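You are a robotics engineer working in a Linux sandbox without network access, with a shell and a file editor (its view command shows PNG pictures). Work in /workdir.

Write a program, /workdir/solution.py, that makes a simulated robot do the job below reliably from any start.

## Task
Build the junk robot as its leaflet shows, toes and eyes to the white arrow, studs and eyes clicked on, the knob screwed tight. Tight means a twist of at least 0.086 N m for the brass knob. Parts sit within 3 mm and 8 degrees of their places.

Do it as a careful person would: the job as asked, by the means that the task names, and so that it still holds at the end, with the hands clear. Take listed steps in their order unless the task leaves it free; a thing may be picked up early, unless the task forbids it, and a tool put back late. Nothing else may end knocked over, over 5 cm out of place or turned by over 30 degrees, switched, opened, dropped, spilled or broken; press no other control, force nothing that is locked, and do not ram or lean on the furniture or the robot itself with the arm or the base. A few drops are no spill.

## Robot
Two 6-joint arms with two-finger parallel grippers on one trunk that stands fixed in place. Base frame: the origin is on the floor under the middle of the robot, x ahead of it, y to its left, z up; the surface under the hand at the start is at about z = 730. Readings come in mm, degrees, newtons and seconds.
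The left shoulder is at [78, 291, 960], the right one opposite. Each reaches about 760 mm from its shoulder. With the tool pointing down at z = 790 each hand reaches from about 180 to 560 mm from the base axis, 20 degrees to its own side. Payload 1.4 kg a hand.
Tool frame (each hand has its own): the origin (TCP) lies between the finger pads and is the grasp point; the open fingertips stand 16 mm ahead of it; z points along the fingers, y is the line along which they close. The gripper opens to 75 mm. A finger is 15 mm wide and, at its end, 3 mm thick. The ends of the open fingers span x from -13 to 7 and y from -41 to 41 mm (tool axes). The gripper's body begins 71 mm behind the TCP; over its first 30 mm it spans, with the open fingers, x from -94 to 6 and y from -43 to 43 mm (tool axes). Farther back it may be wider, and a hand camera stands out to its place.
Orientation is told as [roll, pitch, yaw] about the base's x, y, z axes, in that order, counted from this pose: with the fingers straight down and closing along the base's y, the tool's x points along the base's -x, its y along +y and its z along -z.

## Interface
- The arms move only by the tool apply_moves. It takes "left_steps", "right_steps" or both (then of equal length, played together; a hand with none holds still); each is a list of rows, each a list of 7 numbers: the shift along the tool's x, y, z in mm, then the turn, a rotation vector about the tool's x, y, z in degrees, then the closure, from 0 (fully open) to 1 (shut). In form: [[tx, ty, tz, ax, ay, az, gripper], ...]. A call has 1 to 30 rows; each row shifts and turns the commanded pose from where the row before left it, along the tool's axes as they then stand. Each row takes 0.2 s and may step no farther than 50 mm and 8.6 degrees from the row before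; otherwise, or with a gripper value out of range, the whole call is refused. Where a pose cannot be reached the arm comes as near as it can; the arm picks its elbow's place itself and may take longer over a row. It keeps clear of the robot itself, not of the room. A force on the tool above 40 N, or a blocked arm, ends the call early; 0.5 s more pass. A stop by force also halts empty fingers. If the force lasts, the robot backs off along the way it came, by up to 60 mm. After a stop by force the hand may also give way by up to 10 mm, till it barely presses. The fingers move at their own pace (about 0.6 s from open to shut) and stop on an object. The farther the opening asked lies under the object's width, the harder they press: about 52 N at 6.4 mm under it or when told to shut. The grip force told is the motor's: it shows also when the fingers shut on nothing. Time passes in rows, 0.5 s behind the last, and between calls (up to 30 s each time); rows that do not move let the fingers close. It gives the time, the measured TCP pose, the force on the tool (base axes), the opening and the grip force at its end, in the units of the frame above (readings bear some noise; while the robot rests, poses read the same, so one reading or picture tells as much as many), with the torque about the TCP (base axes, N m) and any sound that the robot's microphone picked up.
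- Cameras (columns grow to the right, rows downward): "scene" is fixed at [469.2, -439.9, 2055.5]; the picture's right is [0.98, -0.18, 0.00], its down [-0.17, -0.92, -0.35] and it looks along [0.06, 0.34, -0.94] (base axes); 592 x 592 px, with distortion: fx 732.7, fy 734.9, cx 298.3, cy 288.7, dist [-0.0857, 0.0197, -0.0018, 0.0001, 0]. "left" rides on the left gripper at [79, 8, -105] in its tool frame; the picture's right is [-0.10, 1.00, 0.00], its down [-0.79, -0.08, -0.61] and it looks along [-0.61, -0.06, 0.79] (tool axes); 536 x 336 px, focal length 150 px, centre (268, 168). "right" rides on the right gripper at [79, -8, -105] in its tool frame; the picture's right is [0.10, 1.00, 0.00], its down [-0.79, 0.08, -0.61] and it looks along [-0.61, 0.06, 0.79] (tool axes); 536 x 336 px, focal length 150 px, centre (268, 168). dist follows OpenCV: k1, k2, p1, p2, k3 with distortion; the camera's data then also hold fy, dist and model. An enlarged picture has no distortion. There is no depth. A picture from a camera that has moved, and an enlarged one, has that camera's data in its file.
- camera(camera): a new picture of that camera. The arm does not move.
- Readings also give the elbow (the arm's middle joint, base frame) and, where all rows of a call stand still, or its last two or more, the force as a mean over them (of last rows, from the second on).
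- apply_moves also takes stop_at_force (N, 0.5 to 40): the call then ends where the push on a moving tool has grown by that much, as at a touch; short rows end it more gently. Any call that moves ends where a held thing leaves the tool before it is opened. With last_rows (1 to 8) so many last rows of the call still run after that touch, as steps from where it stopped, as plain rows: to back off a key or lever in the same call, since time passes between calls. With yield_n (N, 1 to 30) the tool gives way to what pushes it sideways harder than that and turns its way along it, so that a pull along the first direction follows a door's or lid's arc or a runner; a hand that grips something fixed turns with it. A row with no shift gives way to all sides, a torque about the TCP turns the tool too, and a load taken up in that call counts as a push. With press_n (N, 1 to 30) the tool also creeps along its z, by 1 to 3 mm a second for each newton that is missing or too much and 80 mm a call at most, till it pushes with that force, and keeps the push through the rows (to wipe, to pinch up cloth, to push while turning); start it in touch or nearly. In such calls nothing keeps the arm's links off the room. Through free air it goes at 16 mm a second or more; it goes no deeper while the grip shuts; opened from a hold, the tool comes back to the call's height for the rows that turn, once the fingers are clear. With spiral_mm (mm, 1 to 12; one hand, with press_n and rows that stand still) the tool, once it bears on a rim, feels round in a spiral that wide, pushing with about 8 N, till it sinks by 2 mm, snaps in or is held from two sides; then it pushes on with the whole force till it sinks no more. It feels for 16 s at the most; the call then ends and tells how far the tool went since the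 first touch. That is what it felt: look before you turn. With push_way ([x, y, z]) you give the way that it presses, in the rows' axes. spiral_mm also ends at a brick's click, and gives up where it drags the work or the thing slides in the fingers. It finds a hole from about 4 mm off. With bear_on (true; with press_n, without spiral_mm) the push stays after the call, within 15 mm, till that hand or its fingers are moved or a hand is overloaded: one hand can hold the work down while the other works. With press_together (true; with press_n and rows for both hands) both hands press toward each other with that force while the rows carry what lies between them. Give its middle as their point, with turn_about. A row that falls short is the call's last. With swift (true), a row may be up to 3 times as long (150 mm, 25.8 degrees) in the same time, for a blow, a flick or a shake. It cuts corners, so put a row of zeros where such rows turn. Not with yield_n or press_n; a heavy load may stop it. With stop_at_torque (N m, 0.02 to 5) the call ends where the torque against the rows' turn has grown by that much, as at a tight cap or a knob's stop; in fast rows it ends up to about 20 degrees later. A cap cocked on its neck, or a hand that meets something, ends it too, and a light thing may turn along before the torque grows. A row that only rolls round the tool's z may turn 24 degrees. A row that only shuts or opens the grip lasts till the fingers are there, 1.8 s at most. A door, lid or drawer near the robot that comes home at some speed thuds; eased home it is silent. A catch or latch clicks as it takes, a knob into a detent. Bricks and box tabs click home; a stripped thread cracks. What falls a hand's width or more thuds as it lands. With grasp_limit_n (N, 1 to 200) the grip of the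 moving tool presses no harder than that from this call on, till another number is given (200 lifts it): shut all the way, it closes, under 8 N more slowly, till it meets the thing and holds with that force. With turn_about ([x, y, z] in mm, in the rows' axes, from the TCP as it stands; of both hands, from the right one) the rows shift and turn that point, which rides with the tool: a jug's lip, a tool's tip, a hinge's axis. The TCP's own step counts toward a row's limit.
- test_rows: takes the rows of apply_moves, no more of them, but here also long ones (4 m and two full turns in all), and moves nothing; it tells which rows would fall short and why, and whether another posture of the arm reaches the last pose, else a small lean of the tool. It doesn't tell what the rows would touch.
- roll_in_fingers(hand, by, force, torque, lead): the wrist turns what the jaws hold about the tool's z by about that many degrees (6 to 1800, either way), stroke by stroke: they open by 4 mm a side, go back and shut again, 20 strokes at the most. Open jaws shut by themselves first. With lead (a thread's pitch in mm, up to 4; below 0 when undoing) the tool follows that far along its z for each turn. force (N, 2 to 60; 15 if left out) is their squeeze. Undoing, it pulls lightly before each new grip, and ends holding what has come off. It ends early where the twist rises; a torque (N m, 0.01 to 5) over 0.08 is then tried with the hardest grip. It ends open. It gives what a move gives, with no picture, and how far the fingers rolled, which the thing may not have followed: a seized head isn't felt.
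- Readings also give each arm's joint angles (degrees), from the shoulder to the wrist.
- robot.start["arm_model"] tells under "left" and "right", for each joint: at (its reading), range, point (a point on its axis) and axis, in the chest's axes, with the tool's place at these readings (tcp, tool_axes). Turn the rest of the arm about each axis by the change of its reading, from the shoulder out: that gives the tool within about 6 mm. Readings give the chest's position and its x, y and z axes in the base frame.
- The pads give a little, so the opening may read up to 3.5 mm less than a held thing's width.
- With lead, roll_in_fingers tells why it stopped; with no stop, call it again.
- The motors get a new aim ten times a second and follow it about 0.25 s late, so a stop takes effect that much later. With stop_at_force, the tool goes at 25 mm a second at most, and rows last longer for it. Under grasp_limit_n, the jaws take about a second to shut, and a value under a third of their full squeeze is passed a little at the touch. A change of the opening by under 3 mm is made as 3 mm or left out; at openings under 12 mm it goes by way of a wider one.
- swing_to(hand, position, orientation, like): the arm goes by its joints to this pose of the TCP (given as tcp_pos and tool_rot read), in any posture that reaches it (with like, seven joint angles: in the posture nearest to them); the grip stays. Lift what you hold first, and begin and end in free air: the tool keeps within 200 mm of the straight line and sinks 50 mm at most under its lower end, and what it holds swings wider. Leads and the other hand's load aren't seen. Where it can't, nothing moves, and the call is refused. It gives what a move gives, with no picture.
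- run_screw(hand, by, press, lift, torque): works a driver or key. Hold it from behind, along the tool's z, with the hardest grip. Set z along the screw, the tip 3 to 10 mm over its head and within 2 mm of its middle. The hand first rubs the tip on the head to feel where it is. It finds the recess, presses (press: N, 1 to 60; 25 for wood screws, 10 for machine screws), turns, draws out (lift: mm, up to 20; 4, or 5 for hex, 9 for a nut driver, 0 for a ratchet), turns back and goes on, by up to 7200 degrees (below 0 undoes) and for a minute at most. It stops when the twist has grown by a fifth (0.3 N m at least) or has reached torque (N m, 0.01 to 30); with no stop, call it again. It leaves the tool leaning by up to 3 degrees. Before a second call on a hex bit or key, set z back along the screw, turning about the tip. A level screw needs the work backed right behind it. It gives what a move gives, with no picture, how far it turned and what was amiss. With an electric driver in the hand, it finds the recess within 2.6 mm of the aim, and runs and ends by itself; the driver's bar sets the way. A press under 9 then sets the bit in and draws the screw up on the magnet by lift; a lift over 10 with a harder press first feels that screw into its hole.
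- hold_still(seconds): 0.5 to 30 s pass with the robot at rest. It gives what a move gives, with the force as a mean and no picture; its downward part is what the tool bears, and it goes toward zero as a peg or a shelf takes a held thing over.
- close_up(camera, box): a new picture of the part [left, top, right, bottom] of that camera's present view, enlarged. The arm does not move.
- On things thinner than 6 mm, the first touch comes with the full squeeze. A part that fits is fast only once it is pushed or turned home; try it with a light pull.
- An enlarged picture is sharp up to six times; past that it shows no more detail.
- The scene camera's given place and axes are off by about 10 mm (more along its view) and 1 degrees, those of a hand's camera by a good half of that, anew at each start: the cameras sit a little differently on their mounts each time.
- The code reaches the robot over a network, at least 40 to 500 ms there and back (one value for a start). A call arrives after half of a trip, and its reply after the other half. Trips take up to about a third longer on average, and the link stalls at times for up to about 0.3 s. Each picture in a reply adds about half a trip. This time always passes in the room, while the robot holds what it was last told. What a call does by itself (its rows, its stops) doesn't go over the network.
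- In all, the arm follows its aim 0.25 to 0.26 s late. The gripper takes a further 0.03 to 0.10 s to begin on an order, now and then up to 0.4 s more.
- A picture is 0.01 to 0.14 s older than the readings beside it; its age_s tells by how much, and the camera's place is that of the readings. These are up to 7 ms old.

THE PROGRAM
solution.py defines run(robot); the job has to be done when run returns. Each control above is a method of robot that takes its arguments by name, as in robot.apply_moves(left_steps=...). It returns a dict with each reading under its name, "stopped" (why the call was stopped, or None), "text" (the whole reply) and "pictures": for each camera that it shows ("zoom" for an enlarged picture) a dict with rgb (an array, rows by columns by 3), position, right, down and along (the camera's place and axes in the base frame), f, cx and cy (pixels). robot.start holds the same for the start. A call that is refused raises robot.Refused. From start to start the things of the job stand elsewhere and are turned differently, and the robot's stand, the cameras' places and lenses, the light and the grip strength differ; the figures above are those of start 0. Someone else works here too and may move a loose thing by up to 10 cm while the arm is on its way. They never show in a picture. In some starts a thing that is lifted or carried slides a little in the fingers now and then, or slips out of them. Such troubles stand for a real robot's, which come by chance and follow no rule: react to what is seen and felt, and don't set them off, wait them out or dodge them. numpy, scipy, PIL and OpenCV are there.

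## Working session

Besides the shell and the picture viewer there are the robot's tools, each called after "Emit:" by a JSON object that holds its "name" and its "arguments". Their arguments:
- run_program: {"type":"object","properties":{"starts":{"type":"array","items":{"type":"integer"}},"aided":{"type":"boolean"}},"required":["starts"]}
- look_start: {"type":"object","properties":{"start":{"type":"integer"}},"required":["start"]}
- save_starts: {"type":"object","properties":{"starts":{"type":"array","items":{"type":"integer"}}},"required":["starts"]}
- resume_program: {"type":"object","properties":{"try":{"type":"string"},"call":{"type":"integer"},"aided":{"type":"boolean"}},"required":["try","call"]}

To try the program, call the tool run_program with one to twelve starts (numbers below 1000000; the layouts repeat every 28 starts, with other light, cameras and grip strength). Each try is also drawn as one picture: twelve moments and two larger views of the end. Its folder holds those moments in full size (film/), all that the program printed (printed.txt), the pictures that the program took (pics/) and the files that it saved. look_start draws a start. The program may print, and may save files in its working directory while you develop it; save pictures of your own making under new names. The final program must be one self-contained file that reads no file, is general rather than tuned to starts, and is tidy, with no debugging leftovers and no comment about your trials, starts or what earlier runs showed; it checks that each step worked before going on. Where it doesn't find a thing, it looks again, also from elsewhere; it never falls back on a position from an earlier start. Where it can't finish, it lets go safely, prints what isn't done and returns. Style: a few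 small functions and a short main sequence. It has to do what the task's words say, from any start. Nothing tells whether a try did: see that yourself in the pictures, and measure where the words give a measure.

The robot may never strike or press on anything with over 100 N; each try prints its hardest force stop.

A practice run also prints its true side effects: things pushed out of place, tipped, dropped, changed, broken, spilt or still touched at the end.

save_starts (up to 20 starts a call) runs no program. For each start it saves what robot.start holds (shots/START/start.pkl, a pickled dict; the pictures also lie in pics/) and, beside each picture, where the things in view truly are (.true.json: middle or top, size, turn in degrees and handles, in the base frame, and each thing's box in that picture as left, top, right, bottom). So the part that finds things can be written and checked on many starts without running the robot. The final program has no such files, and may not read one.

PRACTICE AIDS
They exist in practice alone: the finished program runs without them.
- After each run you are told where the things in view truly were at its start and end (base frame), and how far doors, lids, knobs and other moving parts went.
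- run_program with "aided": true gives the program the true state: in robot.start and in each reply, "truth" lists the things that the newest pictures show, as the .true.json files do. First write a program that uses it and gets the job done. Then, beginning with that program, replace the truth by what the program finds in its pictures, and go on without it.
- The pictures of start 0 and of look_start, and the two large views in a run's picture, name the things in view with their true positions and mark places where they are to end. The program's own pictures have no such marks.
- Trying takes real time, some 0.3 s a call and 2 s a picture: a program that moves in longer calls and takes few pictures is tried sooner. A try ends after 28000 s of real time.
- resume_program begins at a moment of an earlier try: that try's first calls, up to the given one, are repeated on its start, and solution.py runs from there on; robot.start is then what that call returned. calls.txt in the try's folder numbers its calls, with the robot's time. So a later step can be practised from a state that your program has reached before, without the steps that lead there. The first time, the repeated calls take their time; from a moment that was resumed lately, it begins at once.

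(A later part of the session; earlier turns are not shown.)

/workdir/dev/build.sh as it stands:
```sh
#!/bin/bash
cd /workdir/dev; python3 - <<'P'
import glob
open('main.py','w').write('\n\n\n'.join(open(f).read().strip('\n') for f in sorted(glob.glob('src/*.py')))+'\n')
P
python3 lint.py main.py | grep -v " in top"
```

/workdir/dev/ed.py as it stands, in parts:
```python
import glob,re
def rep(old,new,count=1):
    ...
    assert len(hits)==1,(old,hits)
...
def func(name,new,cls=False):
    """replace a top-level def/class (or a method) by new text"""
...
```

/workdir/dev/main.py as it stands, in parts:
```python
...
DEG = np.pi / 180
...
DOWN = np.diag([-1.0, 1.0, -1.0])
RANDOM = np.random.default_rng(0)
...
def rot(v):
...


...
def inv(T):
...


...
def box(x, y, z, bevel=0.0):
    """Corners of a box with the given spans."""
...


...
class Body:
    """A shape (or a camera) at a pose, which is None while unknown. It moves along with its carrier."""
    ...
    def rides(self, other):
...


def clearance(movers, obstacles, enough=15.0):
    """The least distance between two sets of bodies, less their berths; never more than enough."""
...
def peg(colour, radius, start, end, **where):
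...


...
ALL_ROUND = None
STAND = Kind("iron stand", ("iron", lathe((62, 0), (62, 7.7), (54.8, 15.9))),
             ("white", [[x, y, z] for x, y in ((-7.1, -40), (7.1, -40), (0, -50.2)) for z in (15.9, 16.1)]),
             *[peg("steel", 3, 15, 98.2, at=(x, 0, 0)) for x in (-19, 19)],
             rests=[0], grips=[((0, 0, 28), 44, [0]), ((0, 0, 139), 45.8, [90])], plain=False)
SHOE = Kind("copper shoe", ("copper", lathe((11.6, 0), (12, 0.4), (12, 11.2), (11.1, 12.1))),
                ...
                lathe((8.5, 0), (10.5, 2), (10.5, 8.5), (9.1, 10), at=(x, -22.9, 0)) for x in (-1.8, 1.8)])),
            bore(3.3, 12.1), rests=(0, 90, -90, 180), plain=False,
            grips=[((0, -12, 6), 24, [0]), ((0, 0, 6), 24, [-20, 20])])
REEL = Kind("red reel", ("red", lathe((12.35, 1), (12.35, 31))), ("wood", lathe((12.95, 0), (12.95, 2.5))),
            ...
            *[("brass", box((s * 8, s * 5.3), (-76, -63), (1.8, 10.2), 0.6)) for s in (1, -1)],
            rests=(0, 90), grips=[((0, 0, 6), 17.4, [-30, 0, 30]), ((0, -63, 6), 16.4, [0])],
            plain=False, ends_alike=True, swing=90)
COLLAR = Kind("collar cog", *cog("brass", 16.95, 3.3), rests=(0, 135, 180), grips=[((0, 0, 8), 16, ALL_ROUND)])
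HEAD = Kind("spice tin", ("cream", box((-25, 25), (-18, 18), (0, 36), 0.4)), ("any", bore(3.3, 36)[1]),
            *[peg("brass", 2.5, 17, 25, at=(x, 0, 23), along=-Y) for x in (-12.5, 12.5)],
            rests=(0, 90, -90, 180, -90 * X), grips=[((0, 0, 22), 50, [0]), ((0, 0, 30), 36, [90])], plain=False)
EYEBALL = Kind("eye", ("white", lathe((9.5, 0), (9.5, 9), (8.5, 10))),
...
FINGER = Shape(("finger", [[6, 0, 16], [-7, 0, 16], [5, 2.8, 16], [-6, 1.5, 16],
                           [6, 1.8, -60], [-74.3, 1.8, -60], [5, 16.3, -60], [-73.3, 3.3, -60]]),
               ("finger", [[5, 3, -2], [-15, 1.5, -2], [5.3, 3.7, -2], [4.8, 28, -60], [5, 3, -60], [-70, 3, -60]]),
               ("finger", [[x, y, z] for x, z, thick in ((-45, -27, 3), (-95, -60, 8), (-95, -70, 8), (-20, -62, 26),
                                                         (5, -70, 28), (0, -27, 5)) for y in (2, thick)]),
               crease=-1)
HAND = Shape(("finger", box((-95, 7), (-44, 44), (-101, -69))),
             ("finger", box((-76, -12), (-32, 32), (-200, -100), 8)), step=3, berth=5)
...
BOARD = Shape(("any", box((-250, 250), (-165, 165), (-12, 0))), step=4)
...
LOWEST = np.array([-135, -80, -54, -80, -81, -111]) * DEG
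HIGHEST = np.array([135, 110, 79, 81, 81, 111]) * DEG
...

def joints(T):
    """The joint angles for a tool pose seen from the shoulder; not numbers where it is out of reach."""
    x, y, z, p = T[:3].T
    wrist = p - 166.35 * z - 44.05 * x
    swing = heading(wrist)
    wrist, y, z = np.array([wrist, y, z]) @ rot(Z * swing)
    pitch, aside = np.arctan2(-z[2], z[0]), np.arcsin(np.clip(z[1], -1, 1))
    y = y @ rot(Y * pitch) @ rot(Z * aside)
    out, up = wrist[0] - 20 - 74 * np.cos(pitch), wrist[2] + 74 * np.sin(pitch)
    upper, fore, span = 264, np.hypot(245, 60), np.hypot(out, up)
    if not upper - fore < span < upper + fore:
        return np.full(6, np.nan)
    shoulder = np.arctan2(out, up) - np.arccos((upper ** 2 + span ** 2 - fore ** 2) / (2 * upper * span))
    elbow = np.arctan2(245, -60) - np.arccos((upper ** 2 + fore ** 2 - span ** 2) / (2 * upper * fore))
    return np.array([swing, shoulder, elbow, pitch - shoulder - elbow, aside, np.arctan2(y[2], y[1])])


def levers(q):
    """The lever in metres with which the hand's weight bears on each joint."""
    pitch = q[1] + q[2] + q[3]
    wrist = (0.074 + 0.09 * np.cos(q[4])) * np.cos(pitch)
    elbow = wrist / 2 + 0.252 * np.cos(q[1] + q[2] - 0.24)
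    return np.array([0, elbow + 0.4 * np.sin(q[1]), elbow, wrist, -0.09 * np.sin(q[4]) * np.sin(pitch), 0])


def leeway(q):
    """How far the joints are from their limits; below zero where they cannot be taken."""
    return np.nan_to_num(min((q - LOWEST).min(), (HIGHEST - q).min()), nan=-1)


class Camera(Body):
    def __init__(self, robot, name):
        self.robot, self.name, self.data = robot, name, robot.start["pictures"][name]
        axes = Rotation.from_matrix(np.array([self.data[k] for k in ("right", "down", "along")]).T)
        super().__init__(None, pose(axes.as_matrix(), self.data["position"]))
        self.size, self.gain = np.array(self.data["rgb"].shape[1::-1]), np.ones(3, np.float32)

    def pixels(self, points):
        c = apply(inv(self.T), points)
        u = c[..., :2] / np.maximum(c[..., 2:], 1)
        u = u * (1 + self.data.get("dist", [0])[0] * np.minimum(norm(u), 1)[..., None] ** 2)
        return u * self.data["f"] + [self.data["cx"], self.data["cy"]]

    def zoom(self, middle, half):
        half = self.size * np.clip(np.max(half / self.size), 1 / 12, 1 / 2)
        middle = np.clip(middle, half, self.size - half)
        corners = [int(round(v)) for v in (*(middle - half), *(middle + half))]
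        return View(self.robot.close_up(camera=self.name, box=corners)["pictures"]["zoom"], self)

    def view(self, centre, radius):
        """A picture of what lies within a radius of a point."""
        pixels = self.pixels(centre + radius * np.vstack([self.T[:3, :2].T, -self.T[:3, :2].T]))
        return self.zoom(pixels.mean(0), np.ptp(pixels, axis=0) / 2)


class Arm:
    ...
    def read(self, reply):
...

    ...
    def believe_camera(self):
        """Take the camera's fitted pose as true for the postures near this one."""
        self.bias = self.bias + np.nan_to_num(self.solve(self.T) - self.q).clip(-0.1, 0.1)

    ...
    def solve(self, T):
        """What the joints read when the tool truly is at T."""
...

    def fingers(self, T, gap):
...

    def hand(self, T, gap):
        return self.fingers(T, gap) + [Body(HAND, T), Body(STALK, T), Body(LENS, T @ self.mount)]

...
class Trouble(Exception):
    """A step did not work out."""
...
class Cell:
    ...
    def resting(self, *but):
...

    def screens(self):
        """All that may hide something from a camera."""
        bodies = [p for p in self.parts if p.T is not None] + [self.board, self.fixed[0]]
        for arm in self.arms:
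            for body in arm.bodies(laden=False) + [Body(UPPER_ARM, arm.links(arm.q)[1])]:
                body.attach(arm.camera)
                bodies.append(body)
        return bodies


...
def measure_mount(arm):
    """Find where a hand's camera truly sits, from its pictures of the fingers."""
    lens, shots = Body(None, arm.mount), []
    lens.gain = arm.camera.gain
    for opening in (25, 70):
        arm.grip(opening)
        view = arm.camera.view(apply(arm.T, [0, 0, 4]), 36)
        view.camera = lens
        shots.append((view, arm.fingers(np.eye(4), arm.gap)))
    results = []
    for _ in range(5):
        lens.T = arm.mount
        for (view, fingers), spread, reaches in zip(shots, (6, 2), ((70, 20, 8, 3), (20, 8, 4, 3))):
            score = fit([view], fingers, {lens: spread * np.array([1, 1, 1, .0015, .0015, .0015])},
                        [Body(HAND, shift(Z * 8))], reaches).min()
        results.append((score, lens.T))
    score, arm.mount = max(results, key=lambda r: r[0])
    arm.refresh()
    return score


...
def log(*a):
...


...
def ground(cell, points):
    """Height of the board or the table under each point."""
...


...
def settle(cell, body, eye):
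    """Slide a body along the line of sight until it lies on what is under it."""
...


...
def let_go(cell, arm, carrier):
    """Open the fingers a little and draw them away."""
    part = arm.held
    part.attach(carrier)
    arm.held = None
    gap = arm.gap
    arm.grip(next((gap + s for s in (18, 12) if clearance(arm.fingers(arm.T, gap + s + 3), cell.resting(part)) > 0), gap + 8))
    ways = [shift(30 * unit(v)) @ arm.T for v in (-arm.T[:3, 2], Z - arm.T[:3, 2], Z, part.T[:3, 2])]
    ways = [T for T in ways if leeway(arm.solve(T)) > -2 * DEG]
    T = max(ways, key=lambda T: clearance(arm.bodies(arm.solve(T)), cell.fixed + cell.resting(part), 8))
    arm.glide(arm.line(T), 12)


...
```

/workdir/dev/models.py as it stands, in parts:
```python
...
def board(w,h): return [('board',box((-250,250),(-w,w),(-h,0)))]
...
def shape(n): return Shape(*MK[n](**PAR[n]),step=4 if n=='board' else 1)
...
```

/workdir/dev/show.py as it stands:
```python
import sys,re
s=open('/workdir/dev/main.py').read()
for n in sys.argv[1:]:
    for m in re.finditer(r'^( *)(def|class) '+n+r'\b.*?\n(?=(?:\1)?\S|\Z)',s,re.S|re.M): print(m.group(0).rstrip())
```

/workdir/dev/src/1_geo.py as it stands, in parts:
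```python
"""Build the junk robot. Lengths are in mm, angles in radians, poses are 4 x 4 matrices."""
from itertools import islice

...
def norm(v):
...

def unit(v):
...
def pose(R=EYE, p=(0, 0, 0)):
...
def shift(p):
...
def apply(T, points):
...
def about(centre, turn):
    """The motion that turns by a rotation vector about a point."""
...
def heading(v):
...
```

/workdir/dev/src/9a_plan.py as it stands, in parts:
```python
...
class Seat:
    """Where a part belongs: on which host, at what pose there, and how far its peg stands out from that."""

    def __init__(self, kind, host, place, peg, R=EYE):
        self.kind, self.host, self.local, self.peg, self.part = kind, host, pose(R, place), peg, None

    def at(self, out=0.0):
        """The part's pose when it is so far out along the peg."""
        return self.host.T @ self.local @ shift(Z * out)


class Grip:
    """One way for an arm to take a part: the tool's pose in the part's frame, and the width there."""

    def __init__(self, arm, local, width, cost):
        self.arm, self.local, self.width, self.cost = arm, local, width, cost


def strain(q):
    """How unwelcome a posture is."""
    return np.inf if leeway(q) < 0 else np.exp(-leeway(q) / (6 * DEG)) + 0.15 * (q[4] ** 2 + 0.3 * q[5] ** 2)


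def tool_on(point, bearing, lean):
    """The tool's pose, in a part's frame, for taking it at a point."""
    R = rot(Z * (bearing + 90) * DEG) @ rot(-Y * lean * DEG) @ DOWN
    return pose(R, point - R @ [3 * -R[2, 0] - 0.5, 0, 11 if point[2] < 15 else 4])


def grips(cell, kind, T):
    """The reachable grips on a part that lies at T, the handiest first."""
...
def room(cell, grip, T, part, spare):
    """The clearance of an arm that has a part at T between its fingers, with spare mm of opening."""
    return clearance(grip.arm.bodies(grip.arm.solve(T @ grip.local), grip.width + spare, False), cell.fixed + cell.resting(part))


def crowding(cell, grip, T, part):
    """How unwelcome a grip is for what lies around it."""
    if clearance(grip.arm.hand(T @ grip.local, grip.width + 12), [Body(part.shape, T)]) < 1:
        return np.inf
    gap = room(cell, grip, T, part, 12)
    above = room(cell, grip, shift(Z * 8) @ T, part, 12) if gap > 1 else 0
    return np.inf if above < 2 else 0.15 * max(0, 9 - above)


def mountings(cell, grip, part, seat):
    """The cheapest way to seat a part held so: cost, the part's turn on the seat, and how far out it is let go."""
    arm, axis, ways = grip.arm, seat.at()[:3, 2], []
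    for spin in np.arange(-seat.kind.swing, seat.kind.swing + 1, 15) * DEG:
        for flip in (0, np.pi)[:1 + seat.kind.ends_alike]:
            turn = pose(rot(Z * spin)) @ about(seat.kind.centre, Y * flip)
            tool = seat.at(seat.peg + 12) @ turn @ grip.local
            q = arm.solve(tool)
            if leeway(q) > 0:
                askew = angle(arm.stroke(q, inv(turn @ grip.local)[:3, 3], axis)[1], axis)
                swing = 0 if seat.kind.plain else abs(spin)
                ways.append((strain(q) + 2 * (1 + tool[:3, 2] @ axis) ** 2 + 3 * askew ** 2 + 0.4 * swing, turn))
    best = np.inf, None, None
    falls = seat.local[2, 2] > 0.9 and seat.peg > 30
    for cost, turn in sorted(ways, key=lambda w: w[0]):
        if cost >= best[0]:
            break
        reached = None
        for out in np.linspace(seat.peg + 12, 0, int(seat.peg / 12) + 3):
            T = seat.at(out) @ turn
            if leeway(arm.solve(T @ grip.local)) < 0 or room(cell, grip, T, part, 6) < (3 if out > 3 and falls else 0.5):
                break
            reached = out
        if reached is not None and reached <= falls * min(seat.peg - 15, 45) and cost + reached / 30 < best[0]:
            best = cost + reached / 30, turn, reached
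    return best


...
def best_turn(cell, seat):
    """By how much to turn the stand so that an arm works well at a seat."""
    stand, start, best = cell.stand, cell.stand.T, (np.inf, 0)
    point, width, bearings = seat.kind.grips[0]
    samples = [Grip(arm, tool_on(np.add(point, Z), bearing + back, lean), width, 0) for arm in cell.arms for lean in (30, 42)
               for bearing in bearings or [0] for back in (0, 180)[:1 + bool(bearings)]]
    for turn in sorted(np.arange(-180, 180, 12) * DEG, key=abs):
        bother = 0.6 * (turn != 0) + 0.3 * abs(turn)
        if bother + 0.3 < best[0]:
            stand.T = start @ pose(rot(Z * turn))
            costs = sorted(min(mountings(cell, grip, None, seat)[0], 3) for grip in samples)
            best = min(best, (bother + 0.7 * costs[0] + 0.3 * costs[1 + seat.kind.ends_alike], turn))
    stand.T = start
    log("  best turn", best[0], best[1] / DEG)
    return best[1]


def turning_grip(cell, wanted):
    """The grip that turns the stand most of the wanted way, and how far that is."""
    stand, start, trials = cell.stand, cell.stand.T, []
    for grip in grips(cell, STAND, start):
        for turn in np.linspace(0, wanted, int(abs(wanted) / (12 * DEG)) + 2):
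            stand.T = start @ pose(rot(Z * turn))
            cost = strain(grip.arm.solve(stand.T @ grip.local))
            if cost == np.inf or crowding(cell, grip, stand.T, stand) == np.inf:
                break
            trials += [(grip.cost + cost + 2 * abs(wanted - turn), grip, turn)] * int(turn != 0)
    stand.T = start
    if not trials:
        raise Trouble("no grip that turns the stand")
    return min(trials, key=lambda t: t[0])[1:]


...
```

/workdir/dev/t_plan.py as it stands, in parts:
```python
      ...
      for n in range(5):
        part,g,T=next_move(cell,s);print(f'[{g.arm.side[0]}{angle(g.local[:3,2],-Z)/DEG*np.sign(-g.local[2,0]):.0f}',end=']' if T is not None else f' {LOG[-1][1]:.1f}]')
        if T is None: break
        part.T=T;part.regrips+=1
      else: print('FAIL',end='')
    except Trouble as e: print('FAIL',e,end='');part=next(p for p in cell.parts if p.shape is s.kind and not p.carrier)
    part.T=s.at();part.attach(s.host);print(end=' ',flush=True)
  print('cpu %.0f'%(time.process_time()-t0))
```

View /workdir/tmp/a.png

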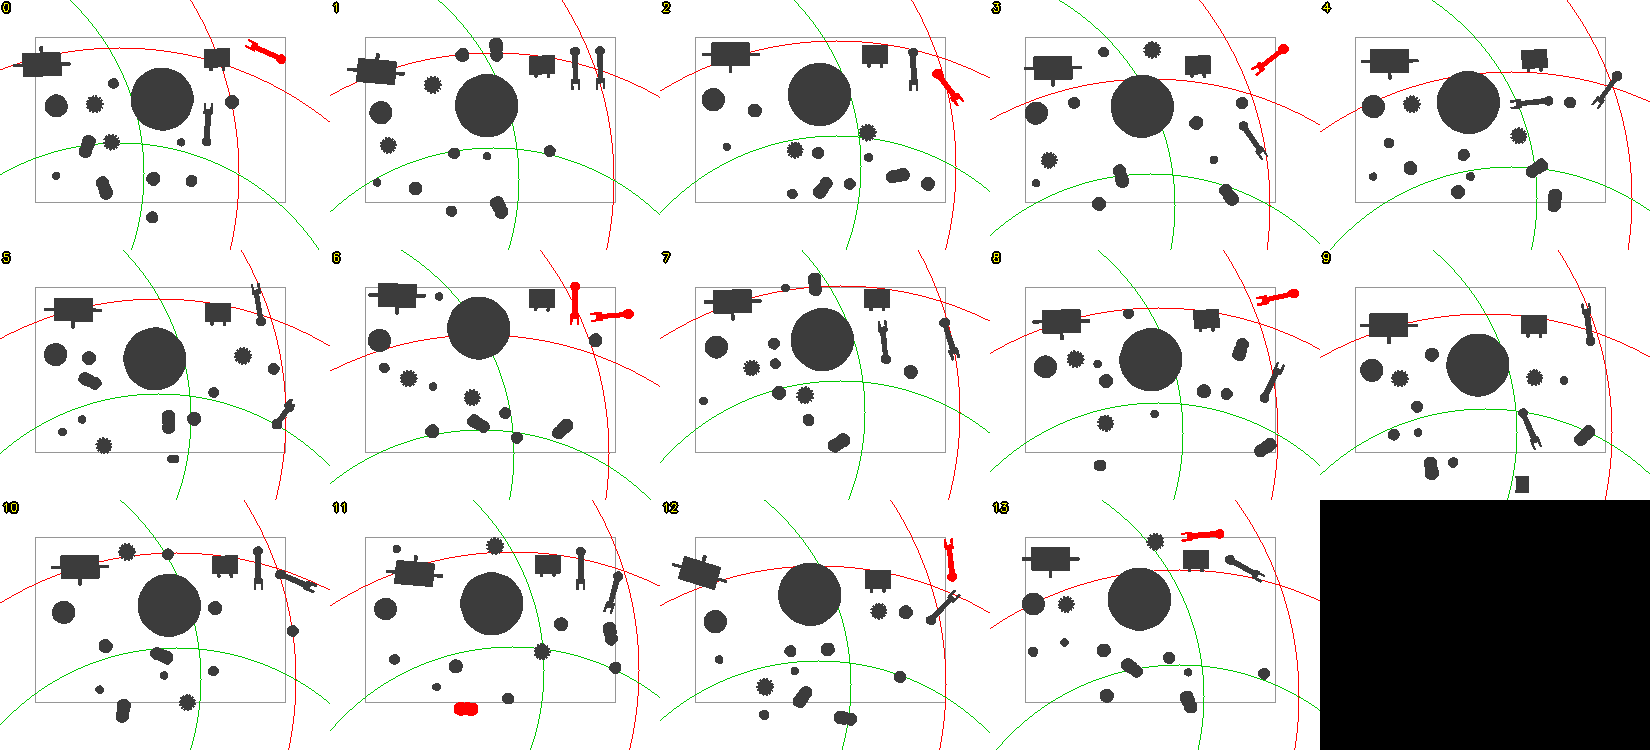

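```bash
cd /workdir/dev; python3 - <<'E'
from ed import *
func('joints','''
def joints(T):
    """The joint angles for one tool pose or many, seen from the shoulder; beyond the limits where out of reach."""
    def turned(a, b, by):
        return a * np.cos(by) + b * np.sin(by), b * np.cos(by) - a * np.sin(by)

    x, y, z, p = T[..., :3, :].T
    wrist = p - 166.35 * z - 44.05 * x
    swing = heading(wrist)
    (zx, zy), (yx, yy) = turned(z[0], z[1], swing), turned(y[0], y[1], swing)
    pitch, aside = np.arctan2(-z[2], zx), np.pi / 2 - arccos(zy)
    yz, yx = turned(y[2], yx, pitch)
    out, up = np.hypot(*wrist[:2]) - 20 - 74 * np.cos(pitch), wrist[2] + 74 * np.sin(pitch)
    upper, fore, span = 264, np.hypot(245, 60), np.hypot(out, up)
    shoulder = np.arctan2(out, up) - arccos((upper ** 2 + span ** 2 - fore ** 2) / (2 * upper * span))
    elbow = np.arctan2(245, -60) - arccos((upper ** 2 + fore ** 2 - span ** 2) / (2 * upper * fore))
    return np.array([swing, shoulder, elbow, pitch - shoulder - elbow, aside, np.arctan2(yz, turned(yx, yy, aside)[1])]).T
''')
func('levers','''
def levers(q):
    """The lever in metres with which the hand's weight bears on each joint."""
    q, pitch = q.T, q[..., 1:4].sum(-1)
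    wrist, none = (0.074 + 0.09 * np.cos(q[4])) * np.cos(pitch), 0 * pitch
    elbow = wrist / 2 + 0.252 * np.cos(q[1] + q[2] - 0.24)
    return np.array([none, elbow + 0.4 * np.sin(q[1]), elbow, wrist, -0.09 * np.sin(q[4]) * np.sin(pitch), none]).T
''')
func('leeway','''
def leeway(q):
    """How far the joints are from their limits; below zero where they cannot be taken."""
    return np.minimum(q - LOWEST, HIGHEST - q).min(-1)
''')
func('angle','''
def arccos(c):
    return np.arccos(np.minimum(np.maximum(c, -1), 1))


def angle(a, b):
    return arccos((unit(a) * unit(b)).sum(-1))
''')
rep("np.nan_to_num(self.solve(self.T) - self.q).clip","(self.solve(self.T) - self.q).clip")
rep('from itertools import islice','from functools import cache')
rep("((0, 0, 28), 44, [0])","((0, 0, 34), 44, [0])")
rep("((0, 0, 6), 24, [-20, 20])]","((0, 0, 6), 24, [-15, 15]), ((0, -10.7, 5.5), 45.4, [80, 90, 100])]")
rep("grips=[((0, 0, 0, 8), 16, ALL_ROUND)])".replace("0, 0, 0,","0, 0,"),"\n           grips=[((0, 0, 9), 16, ALL_ROUND), ((0, 0, 1), 32, ALL_ROUND)])",2)
rep("grips=[((0, 0, 6), 17.4, [-30, 0, 30]), ((0, -63, 6), 16.4, [0])],\n            plain=False, ends_alike=True, swing=90)",
    "plain=False, ends_alike=True, swing=90,\n            grips=[((0, 0, 6), 17.4, [0, -20, 20, -40, 40]), ((0, -66, 6), 16.4, [0]), ((0, -30, 6), 9.2, [0])])")
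rep("grips=[((0, 0, 22), 50, [0]), ((0, 0, 30), 36, [90])], plain=False)","plain=False,\n            grips=[((0, 0, 24), 50, [0]), ((0, 0, 36), 36, [90]), ((0, 0, 28), 61, [-36, 36])])")
E
cat > src/9a_plan.py.new <<'E'
# ---------------------------------------------------------------- choosing grips

class Seat:
    """Where a part belongs: on which host, at what pose there, and how far its peg stands out from that."""

    def __init__(self, kind, host, place, peg, R=EYE):
        self.kind, self.host, self.local, self.peg, self.part = kind, host, pose(R, place), peg, None
        self.level = R[2, 2] < 0.5
        self.turns = [(pose(rot(Z * spin * DEG)) @ about(kind.centre, Y * flip), 0 if kind.plain else abs(spin) / 140)
                      for spin in range(-kind.swing, kind.swing + 1, 15) for flip in (0, np.pi)[:1 + kind.ends_alike]]

    def at(self, out=0.0):
        """The part's pose when it is so far out along the peg."""
        return self.host.T @ self.local @ shift(Z * out)


class Grip:
    """One way for an arm to take a part: the tool's pose in the part's frame, and the width there."""

    def __init__(self, arm, local, width):
        self.arm, self.local, self.width = arm, local, width


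def strain(q):
    """How unwelcome a posture is."""
    spare = leeway(q)
    return np.where(spare < 0, np.inf, np.exp(-abs(spare) / (6 * DEG)) + 0.15 * q[..., 4] ** 2 + 0.045 * q[..., 5] ** 2)


def tool_on(point, bearing, lean):
    """The tool's pose, in a part's frame, for taking it at a point."""
    R = rot(Z * (bearing + 90) * DEG) @ rot(-Y * lean * DEG) @ DOWN
    return pose(R, point - R @ [3 * -R[2, 0] - 0.5, 0, 11 if point[2] < 15 else 6])


@cache
def catalogue(kind):
    """All grips on a kind of part: tool poses, widths, and a number shared by those that differ only by its symmetry."""
    entries, part = [], [Body(kind, np.eye(4))]
    for point, width, bearings in kind.grips:
        for bearing in [0] if bearings is ALL_ROUND else np.r_[bearings, np.add(bearings, 180)]:
            for lean in np.arange(-180, 180, 7.5):
                tools = (shift(Z * lift) @ tool_on(point, bearing, lean) for lift in (0, 2))
                tool = next((T for T in tools if clearance(fingers(T, width + 10) + [Body(HAND, T)], part, 1) >= 1), None)
                spins = () if tool is None else np.arange(0, 360, 15) * DEG if bearings is ALL_ROUND else [0]
                entries += [(pose(rot(Z * spin)) @ tool, width, len(entries) + n * (not kind.plain))
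                            for n, spin in enumerate(spins)]
    return [np.array(column) for column in zip(*entries)]


class Chances:
    """What each grip of the catalogue costs each arm on a part that lies at T, leaving aside what is around it."""

    def __init__(self, cell, kind, T):
        self.arms, self.T, (self.tools, self.widths, _) = cell.arms, T, catalogue(kind)
        upward = T[2] @ self.tools
        i = np.flatnonzero((abs(upward[:, 1]) < 0.55) & (upward[:, 2] < -0.45))
        tools, spans = T @ self.tools[i], np.ones((len(i), 1, 3))
        spans[:, 0, 1] = self.widths[i] / 2 + 7
        tips = box((-7, 6), (-1, 1), (16,)) * spans @ tools[:, :3, :3].swapaxes(1, 2) + tools[:, None, :3, 3]
        self.lifts, self.costs = np.zeros(len(upward)), np.full((2, len(upward)), np.inf, np.float32)
        self.lifts[i] = lifts = (ground(cell, tips) + 1.8 - tips[..., 2]).max(1, initial=0)
        tools[:, 2, 3] += lifts
        for costs, arm in zip(self.costs, cell.arms):
            costs[i] = (0.7 * strain(arm.solve(tools)) + 0.3 * strain(arm.solve(shift(Z * 25) @ tools))
                        + 1.2 * (1 + tools[:, 2, 2]) + abs(tools[:, 2, 1]) + np.where(lifts < 5, 0.1 * lifts, np.inf))
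        self.costs = (self.costs + 0.3 * (self.widths != self.widths[0])).ravel()

    def grip(self, n):
        side, n = divmod(n, len(self.tools))
        return Grip(self.arms[side], shift(self.T[2, :3] * self.lifts[n]) @ self.tools[n], self.widths[n])

    def ranked(self):
        return [(self.costs[n], self.grip(n)) for n in np.argsort(self.costs)[:np.isfinite(self.costs).sum()]]


def room(cell, grip, T, part, spare):
    """The clearance of an arm that has a part at T between its fingers, with spare mm of opening."""
    bodies = grip.arm.bodies(grip.arm.solve(T @ grip.local), grip.width + spare, False)
    return clearance(bodies, cell.fixed + cell.resting(part), 9)


def crowding(cell, grip, T, part):
    """How unwelcome a grip is for what lies around it."""
    above = room(cell, grip, shift(Z * 8) @ T, part, 12) if room(cell, grip, T, part, 12) > 1 else 0
    return np.inf if above < 2 else 0.15 * (9 - above)


def seat_costs(arm, tools, seat):
    """What it costs an arm to seat a part with each of its turns and each of these grips, leaving aside what is around."""
    turns, extra = map(np.array, zip(*seat.turns))
    tip, tools = seat.at(seat.peg + 12), turns[:, None] @ tools
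    askew = np.arcsin(unit(tip[:3, 3] - arm.shoulder) @ tip[:3, 2])
    strains = strain(arm.solve(tip @ tools.reshape(-1, 4, 4))).reshape(tools.shape[:2])
    return strains + 2 * (1 + tools[..., 2, 2]) ** 2 + 2 * askew ** 2 + extra[:, None] + norm(tools[..., :2, 3]) ** 2 / 1000


def mountings(cell, grip, part, seat):
    """The cheapest way to seat a part held so: cost, the part's turn on the seat, and how far out it is let go."""
    best, costs = (np.inf, None, None), seat_costs(grip.arm, grip.local, seat)[:, 0]
    fall = np.clip(seat.peg - 20, 0, 40)
    for n in np.argsort(costs):
        if costs[n] >= min(best[0], 5):
            break
        turn, reached = seat.turns[n][0], np.inf
        for out in np.linspace(seat.peg + 12, 0, int(seat.peg / 15) + 3):
            T = seat.at(out) @ turn
            if leeway(grip.arm.solve(T @ grip.local)) < 0 or room(cell, grip, T, part, 6) < (3 if out and fall else 0.5):
                break
            reached = out
        if reached <= fall and costs[n] + reached / 30 < best[0]:
            best = costs[n] + reached / 30, turn, reached
    return best


def free_places(cell, part, count):
    """Poses in which a part could be laid on the board, clear of the others."""
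    kind, places, others = part.shape, [], cell.resting(part)
    for _ in range(count * 10):
        R = rot(Z * RANDOM.uniform(0, 2 * np.pi)) @ rot(Y * np.pi * RANDOM.integers(1 + kind.ends_alike))
        if part.T[2, 2] < 0.5 and not kind.ends_alike:
            R = R @ kind.rests[RANDOM.integers(len(kind.rests))]
        spot = apply(cell.board.T, [*RANDOM.uniform(-1, 1, 2) * (BOARD.pieces[0].half[:2] - min(kind.radius, 45) - 8), 0])
        T = pose(R, spot - R @ kind.centre * [1, 1, 0] - Z * (kind.corners @ R[2]).min())
        if len(places) < count and norm((spot - cell.stand.centre)[:2]) > 110 and clearance([Body(kind, T)], others) > 14:
            places.append(T)
    return places


def cheapest_chain(steps, finish):
    """The cheapest (place, grip) pairs that lead from place 0 to a finish: take, lay down, take, and so on."""
    levels = [finish]
    for _ in range(3 * (len(steps) > 1)):
        levels.append((steps[1:] + (steps[1:] + levels[-1]).min(1)[:, None]).min(0) + 0.8)
    hops = np.argmin([(steps[0] + level).min() for level in levels])
    chain = [(0, np.argmin(steps[0] + levels[hops]))]
    for level in levels[:hops][::-1]:
        place = 1 + np.argmin(steps[1:, chain[-1][1]] + (steps[1:] + level).min(1))
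        chain += [(place, chain[-1][1]), (place, np.argmin(steps[place] + level))]
    return chain


def way_to_seat(cell, part, seat, places):
    """The cost of bringing a part to its seat, the first grip, and where that lays it down (None: on the seat)."""
    chances, (tools, _, sorts) = [Chances(cell, part.shape, T) for T in [part.T] + places], catalogue(part.shape)
    steps, sorts = np.float32([c.costs for c in chances]), np.r_[sorts, sorts + len(sorts)]
    finish = np.float32([seat_costs(arm, tools, seat).min(0) for arm in cell.arms]).ravel()
    best, checked = (9.0, None, None), set()

    def cost():
        return sum(steps[pair] for pair in chain) + 0.4 * (len(chain) - 1) + finish[last]

    for attempt in range(400):
        chain = cheapest_chain(steps, finish)
        last = chain[-1][1]
        if cost() > best[0] - 0.1 - 0.005 * attempt:
            break
        for place, n in set(chain) - checked:
            extra = crowding(cell, chances[place].grip(n), chances[place].T, part)
            steps[place, n] += extra
            steps[place] += min(extra, 0.1) * (place > 0)
        if sorts[last] not in checked:
            finish[sorts == sorts[last]] = mountings(cell, chances[chain[-1][0]].grip(last), part, seat)[0]
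        checked |= {*chain, sorts[last]}
        if cost() < best[0]:
            best = cost(), chances[0].grip(chain[0][1]), chances[chain[1][0]].T if len(chain) > 1 else None
    return best


def next_move(cell, seat):
    """Which part to take, by which grip (None: it has to be dragged), and where to lay it for a new grip."""
    loose = cell.loose(seat.kind)
    moves = [(*way_to_seat(cell, part, seat, []), part) for part in loose]
    if min(move[0] - move[3].regrips for move in moves) > 2.2:
        moves += [(*way_to_seat(cell, part, seat, free_places(cell, part, 250)), part) for part in loose]
    cost, grip, T, part = min(moves, key=lambda move: move[0])
    log("  plan", cost)
    return part, grip, T


def way_aside(cell, part, holds):
    """The best of these grips (with their costs) for laying a part down in easy reach, and where."""
    places = np.array(free_places(cell, part, 250))
    far = sum(norm(places[:, :3, 3] - arm.shoulder) for arm in cell.arms) / 250 + 2 * (1 - abs(places[:, 2, 2]))
    far += angle(places[:, :3, 0], cell.stand.T[:3, 0]) * (part.shape is HEAD)
    far += 9 * (norm(places[:, :3, 3] - part.T[:3, 3]) < 80) * (not part.carrier)
    costs = np.array([cost + far + strain(grip.arm.solve(places @ grip.local)) for cost, grip in holds])
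    for n in np.argsort(costs, axis=None)[:min(np.isfinite(costs).sum(), 300)]:
        grip, T = holds[n // len(places)][1], places[n % len(places)]
        if crowding(cell, grip, T, part) < 0.5:
            return grip, T
    raise Trouble(f"no free place for the {part.shape.name}")


def free_grips(cell, part, most):
    """Some grips, with their costs, that take a part where it lies."""
    found = []
    for cost, grip in Chances(cell, part.shape, part.T).ranked():
        cost += crowding(cell, grip, part.T, part) if len(found) < most else np.inf
        found += [(cost, grip)] * int(cost < np.inf)
    return found


def best_drag(cell, part):
    """An arm and two tool poses between which a fingertip, set on a part, draws it to a better place; or None."""
    skin, corners, trials = apply(part.T, part.shape.skin[:, :3]), box((-6.5, 5.5), (-2.5, 2.5), (16,)), []
    for point in apply(part.T, [handle[0] for handle in part.shape.grips]):
        top = np.r_[point[:2], skin[norm((skin - point)[:, :2]) < 6, 2].max()]
        for arm in cell.arms * 600:
            bearing, (aside, way, roll) = heading(top - arm.shoulder), RANDOM.uniform(-1, 1, 3)
            lean = np.interp(norm((top - arm.shoulder)[:2]), [400, 740], [0, 64]) + RANDOM.uniform(-10, 10)
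            R = rot(Z * (bearing + 0.3 * aside)) @ rot(-Y * lean * DEG) @ DOWN @ rot(Z * 1.3 * roll)
            start = pose(R, top - R @ corners[np.argmin(corners @ R[2])])
            pull = rot(Z * (bearing + 1.2 * way)) @ -X * RANDOM.uniform(25, 90)
            far = min(norm((top + pull - a.shoulder)[:2]) for a in cell.arms)
            climbs = ground(cell, top + pull * 1.2) > max(ground(cell, top), top[2] - 10)
            cost = max(far - 630, 0) / 25 + norm(pull) / 100 + strain(arm.solve(start)) + strain(arm.solve(shift(pull) @ start))
            trials += [(cost, arm, start, pull)] * int(cost < np.inf and not climbs)
    for _, arm, start, pull in sorted(trials, key=lambda t: t[0])[:400]:
        if all(clearance(arm.bodies(arm.solve(shift(step) @ start), 0.1), cell.fixed + cell.resting(part), 3) >= 3
               and clearance([Body(part.shape, shift(step) @ part.T)], cell.resting(part), 1) > -3
               for step in np.linspace(0 * pull, pull, 5)):
            return arm, start, shift(pull) @ start
    return None


def best_turn(cell, seat):
    """By how much to turn the stand so that an arm works well at a seat."""
    stand, start, best = cell.stand, cell.stand.T, (np.inf, 0)
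    point, width, bearings = seat.kind.grips[0]
    samples = [Grip(arm, tool_on(np.add(point, Z), bearing + back, lean), width) for arm in cell.arms for lean in (30, 42)
               for bearing in bearings or [0] for back in (0, 180)[:1 + bool(bearings)]]
    for turn in sorted(np.arange(-180, 180, 12) * DEG, key=abs):
        bother = 0.6 * (turn != 0) + 0.3 * abs(turn)
        if bother + 0.3 < best[0]:
            stand.T = start @ pose(rot(Z * turn))
            costs = sorted(min(mountings(cell, grip, None, seat)[0], 3) for grip in samples)
            best = min(best, (bother + 0.7 * costs[0] + 0.3 * costs[1 + len(costs) // 12], turn))
    stand.T = start
    log("  best turn", best[0], best[1] / DEG)
    return best[1]


def turning_grip(cell, wanted):
    """The grip that turns the stand most of the wanted way, and how far that is: by its posts, later by the tin's lid."""
    stand, start, trials = cell.stand, cell.stand.T, []
    for cost, grip in Chances(cell, STAND, start).ranked():
        for turn in np.linspace(0, wanted, int(abs(wanted) / (12 * DEG)) + 2):
            stand.T = start @ pose(rot(Z * turn))
            effort = strain(grip.arm.solve(stand.T @ grip.local))
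            if (grip.local[2, 3] > 100) != cell.tin.rides(stand) or effort == np.inf or room(cell, grip, stand.T, stand, 12) < 3:
                break
            trials += [(cost + effort + 2 * abs(wanted - turn), grip, turn)] * int(turn != 0)
    stand.T = start
    if not trials:
        raise Trouble("no grip that turns the stand")
    return min(trials, key=lambda t: t[0])[1:]


E
python3 show.py watch >> src/9a_plan.py.new; mv src/9a_plan.py.new src/9a_plan.py; python3 - <<'E'
from ed import *
func('fingers','',cls=True)
rep('class Camera(Body):','''def fingers(T, gap):
    return [Body(FINGER, T @ pose(np.diag([1, s, 1]), Y * s * gap / 2)) for s in (1, -1)]


class Camera(Body):''')
rep('self.fingers(T, gap)','fingers(T, gap)');rep('arm.fingers(np.eye(4)','fingers(np.eye(4)');rep('arm.fingers(arm.T','fingers(arm.T')
rep('''    def screens(self):''','''    def loose(self, *kinds):
        return [p for p in self.resting(self.stand) if not p.carrier and p.shape in (kinds or [p.shape])]

    def screens(self):''')
E
sed -i 's/ *$//' src/*.py; ./build.sh; python3 - <<'E'
s=open('t_plan.py').read()
s=s.replace("part,g,T=next_move(cell,s);print(","""part,g,T=next_move(cell,s)
        if g is None:
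            d=best_drag(cell,part)
            if not d: raise Trouble('no drag')
            part.T=d[2]@inv(d[1])@part.T;settle(cell,part,part.centre+Z*1000);print(f'({d[0].side[0]}{norm(d[2][:3,3]-d[1][:3,3]):.0f})',end='');continue
        print(""")
open('t_plan.py','w').write(s)
E
(python3 t_plan.py "[0,1,2,3]" > ../tmp/o1 2>&1 & python3 t_plan.py "[4,5,6,9]" > ../tmp/o2 2>&1; wait); cat ../tmp/o1 ../tmp/o2
```

```text
UNDEFINED direct_grip in mount
start 0: shoe[r30 0.6] shoe[l-8][r38 0.7] reel[l23 0.2] reel[r38 0.4] bead[l-157 0.5] bead[l30 0.5] tin[l-30 1.5] stud[l23 0.5] stud[r38 0.9] cog[l30 0.6] arm[r45 1.0] arm<l-24>(r84)(r26)(r26)[r45 1.7] cog[l38 0.4] tin[l53 1.3] eye<l24>[l30 1.0] eye[l30 1.2] dome[l38 0.7] bead[l38 0.6] knob[r45 0.6] cpu 11
start 1: shoe[l23 0.8] shoe[l30 1.8] reel[l8 0.2] reel[l15 0.2] bead[l8 0.2] bead[l23 0.4] tin[l30 0.8] stud[l15 0.4] stud[r38 0.8] cog[l23 0.7] arm<l12>[r38][r38 1.0] arm<l-24>[r45][r45 1.0] cog[l23 0.2] tin[r45 0.7] eye[l23 1.3] eye[l45 1.8] dome[l23 0.5] bead[l38 0.3] knob[l38 0.4] cpu 8
start 2: shoe[l-8 0.5] shoe[l30 2.0] reel[l8 0.2] reel[r30 0.3] bead[l8 0.2] bead[l8 0.2] tin[l23 0.3] stud[l15 0.5] stud[l-23 1.1] cog[l23 0.6] arm<l24>[r45][r-23 0.9] arm<l-36>[r45 2.1] cog[l23 0.3] tin[r45 0.6] eye[l-23 1.3] eye[l23 1.9] dome[l23 0.5] bead[l23 0.3] knob[l38 0.4] cpu 8
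start 3: shoe[l23 0.6] shoe[r45 0.9] reel[l15 0.2] reel[l23 0.2] bead[l8 0.2] bead[r45 0.8] tin[l23 0.2] stud[l15 0.5] stud[r45 1.0] cog[l23 0.8] arm<l24>[r38][r-23 0.9] arm<l-48>(r74)[l53][r-23 1.1] cog[l30 0.2] tin[l53 1.3] eye<l36>[l30 0.9] eye(r49)(r28)[l45 1.4] dome[l23 0.5] bead[l30 0.4] knob[r53 1.0] cpu 15
start 4: <l94>shoe[l23 0.9] shoe[l-15 0.9] reel[l8 0.2] reel[l8 0.2] bead[l0 0.2] bead[l30 0.5] tin[l15 0.3] stud[l15 0.4] stud[l-15 0.6] cog[l23 0.5] arm<l96>[l23 2.2] arm<l38><l10>[r45][l-23 1.0] cog[l23 0.2] tin[l23][l30 0.3] eye<r-72>[r30 1.0] eye[r38 1.2] dome[l23 0.5] bead[l23 0.5] knob[l38 0.5] cpu 12
start 5: <r-38>shoe[l-8 0.4] shoe[l-15 0.7] reel[l8 0.2] reel[l15 0.2] bead[r30 0.5] bead[l127 1.3] tin[l23 0.3] stud[l15 0.4] stud[r38 0.8] cog[l30 0.5] arm[r53 1.1] arm[r45 1.8] cog[r38 0.5] tin<l-12>[l30 0.6] eye[l23 1.2] eye[l30 1.3] dome[l23 0.5] bead[l23 0.3] knob[l30 0.3] cpu 5
start 6: <l108>shoe[l23 0.6] shoe[r8][l-15 0.5] reel[l15 0.2] reel[l53 1.1] bead[l8 0.2] bead[l15 0.4] tin[l23 0.3] stud[l15 0.4] stud[l45 1.1] cog[l-23 0.9] arm<l108>(r37)(r25)(l27)[l45 2.1] arm<l10>FAIL no grip that turns the stand cog[l30 0.3] tinFAIL no drag eyeFAIL no grip that turns the stand eye(r26)(l26)(l26)(r26)(r25)FAIL dome[l30 0.5] bead[l30 0.5] knob[l30 0.3] cpu 27
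start 9: shoe[r8][l-8 0.5] shoe[r-8][l-15 0.4] reel[l8 0.2] reel[l127 1.1] bead[l8 0.2] bead[l8 0.2] tin[l23 0.3] stud[l15 0.4] stud[r38 0.8] cog[l23 0.7] arm<l12>[r45 1.1] arm<l-24>[r38 1.4] cog[l23 0.2] tin[r45 0.8] eye[l-23 1.2] eye[l45 1.6] dome[l23 0.5] bead[l23 0.4] knob[l23 0.2] cpu 11
```

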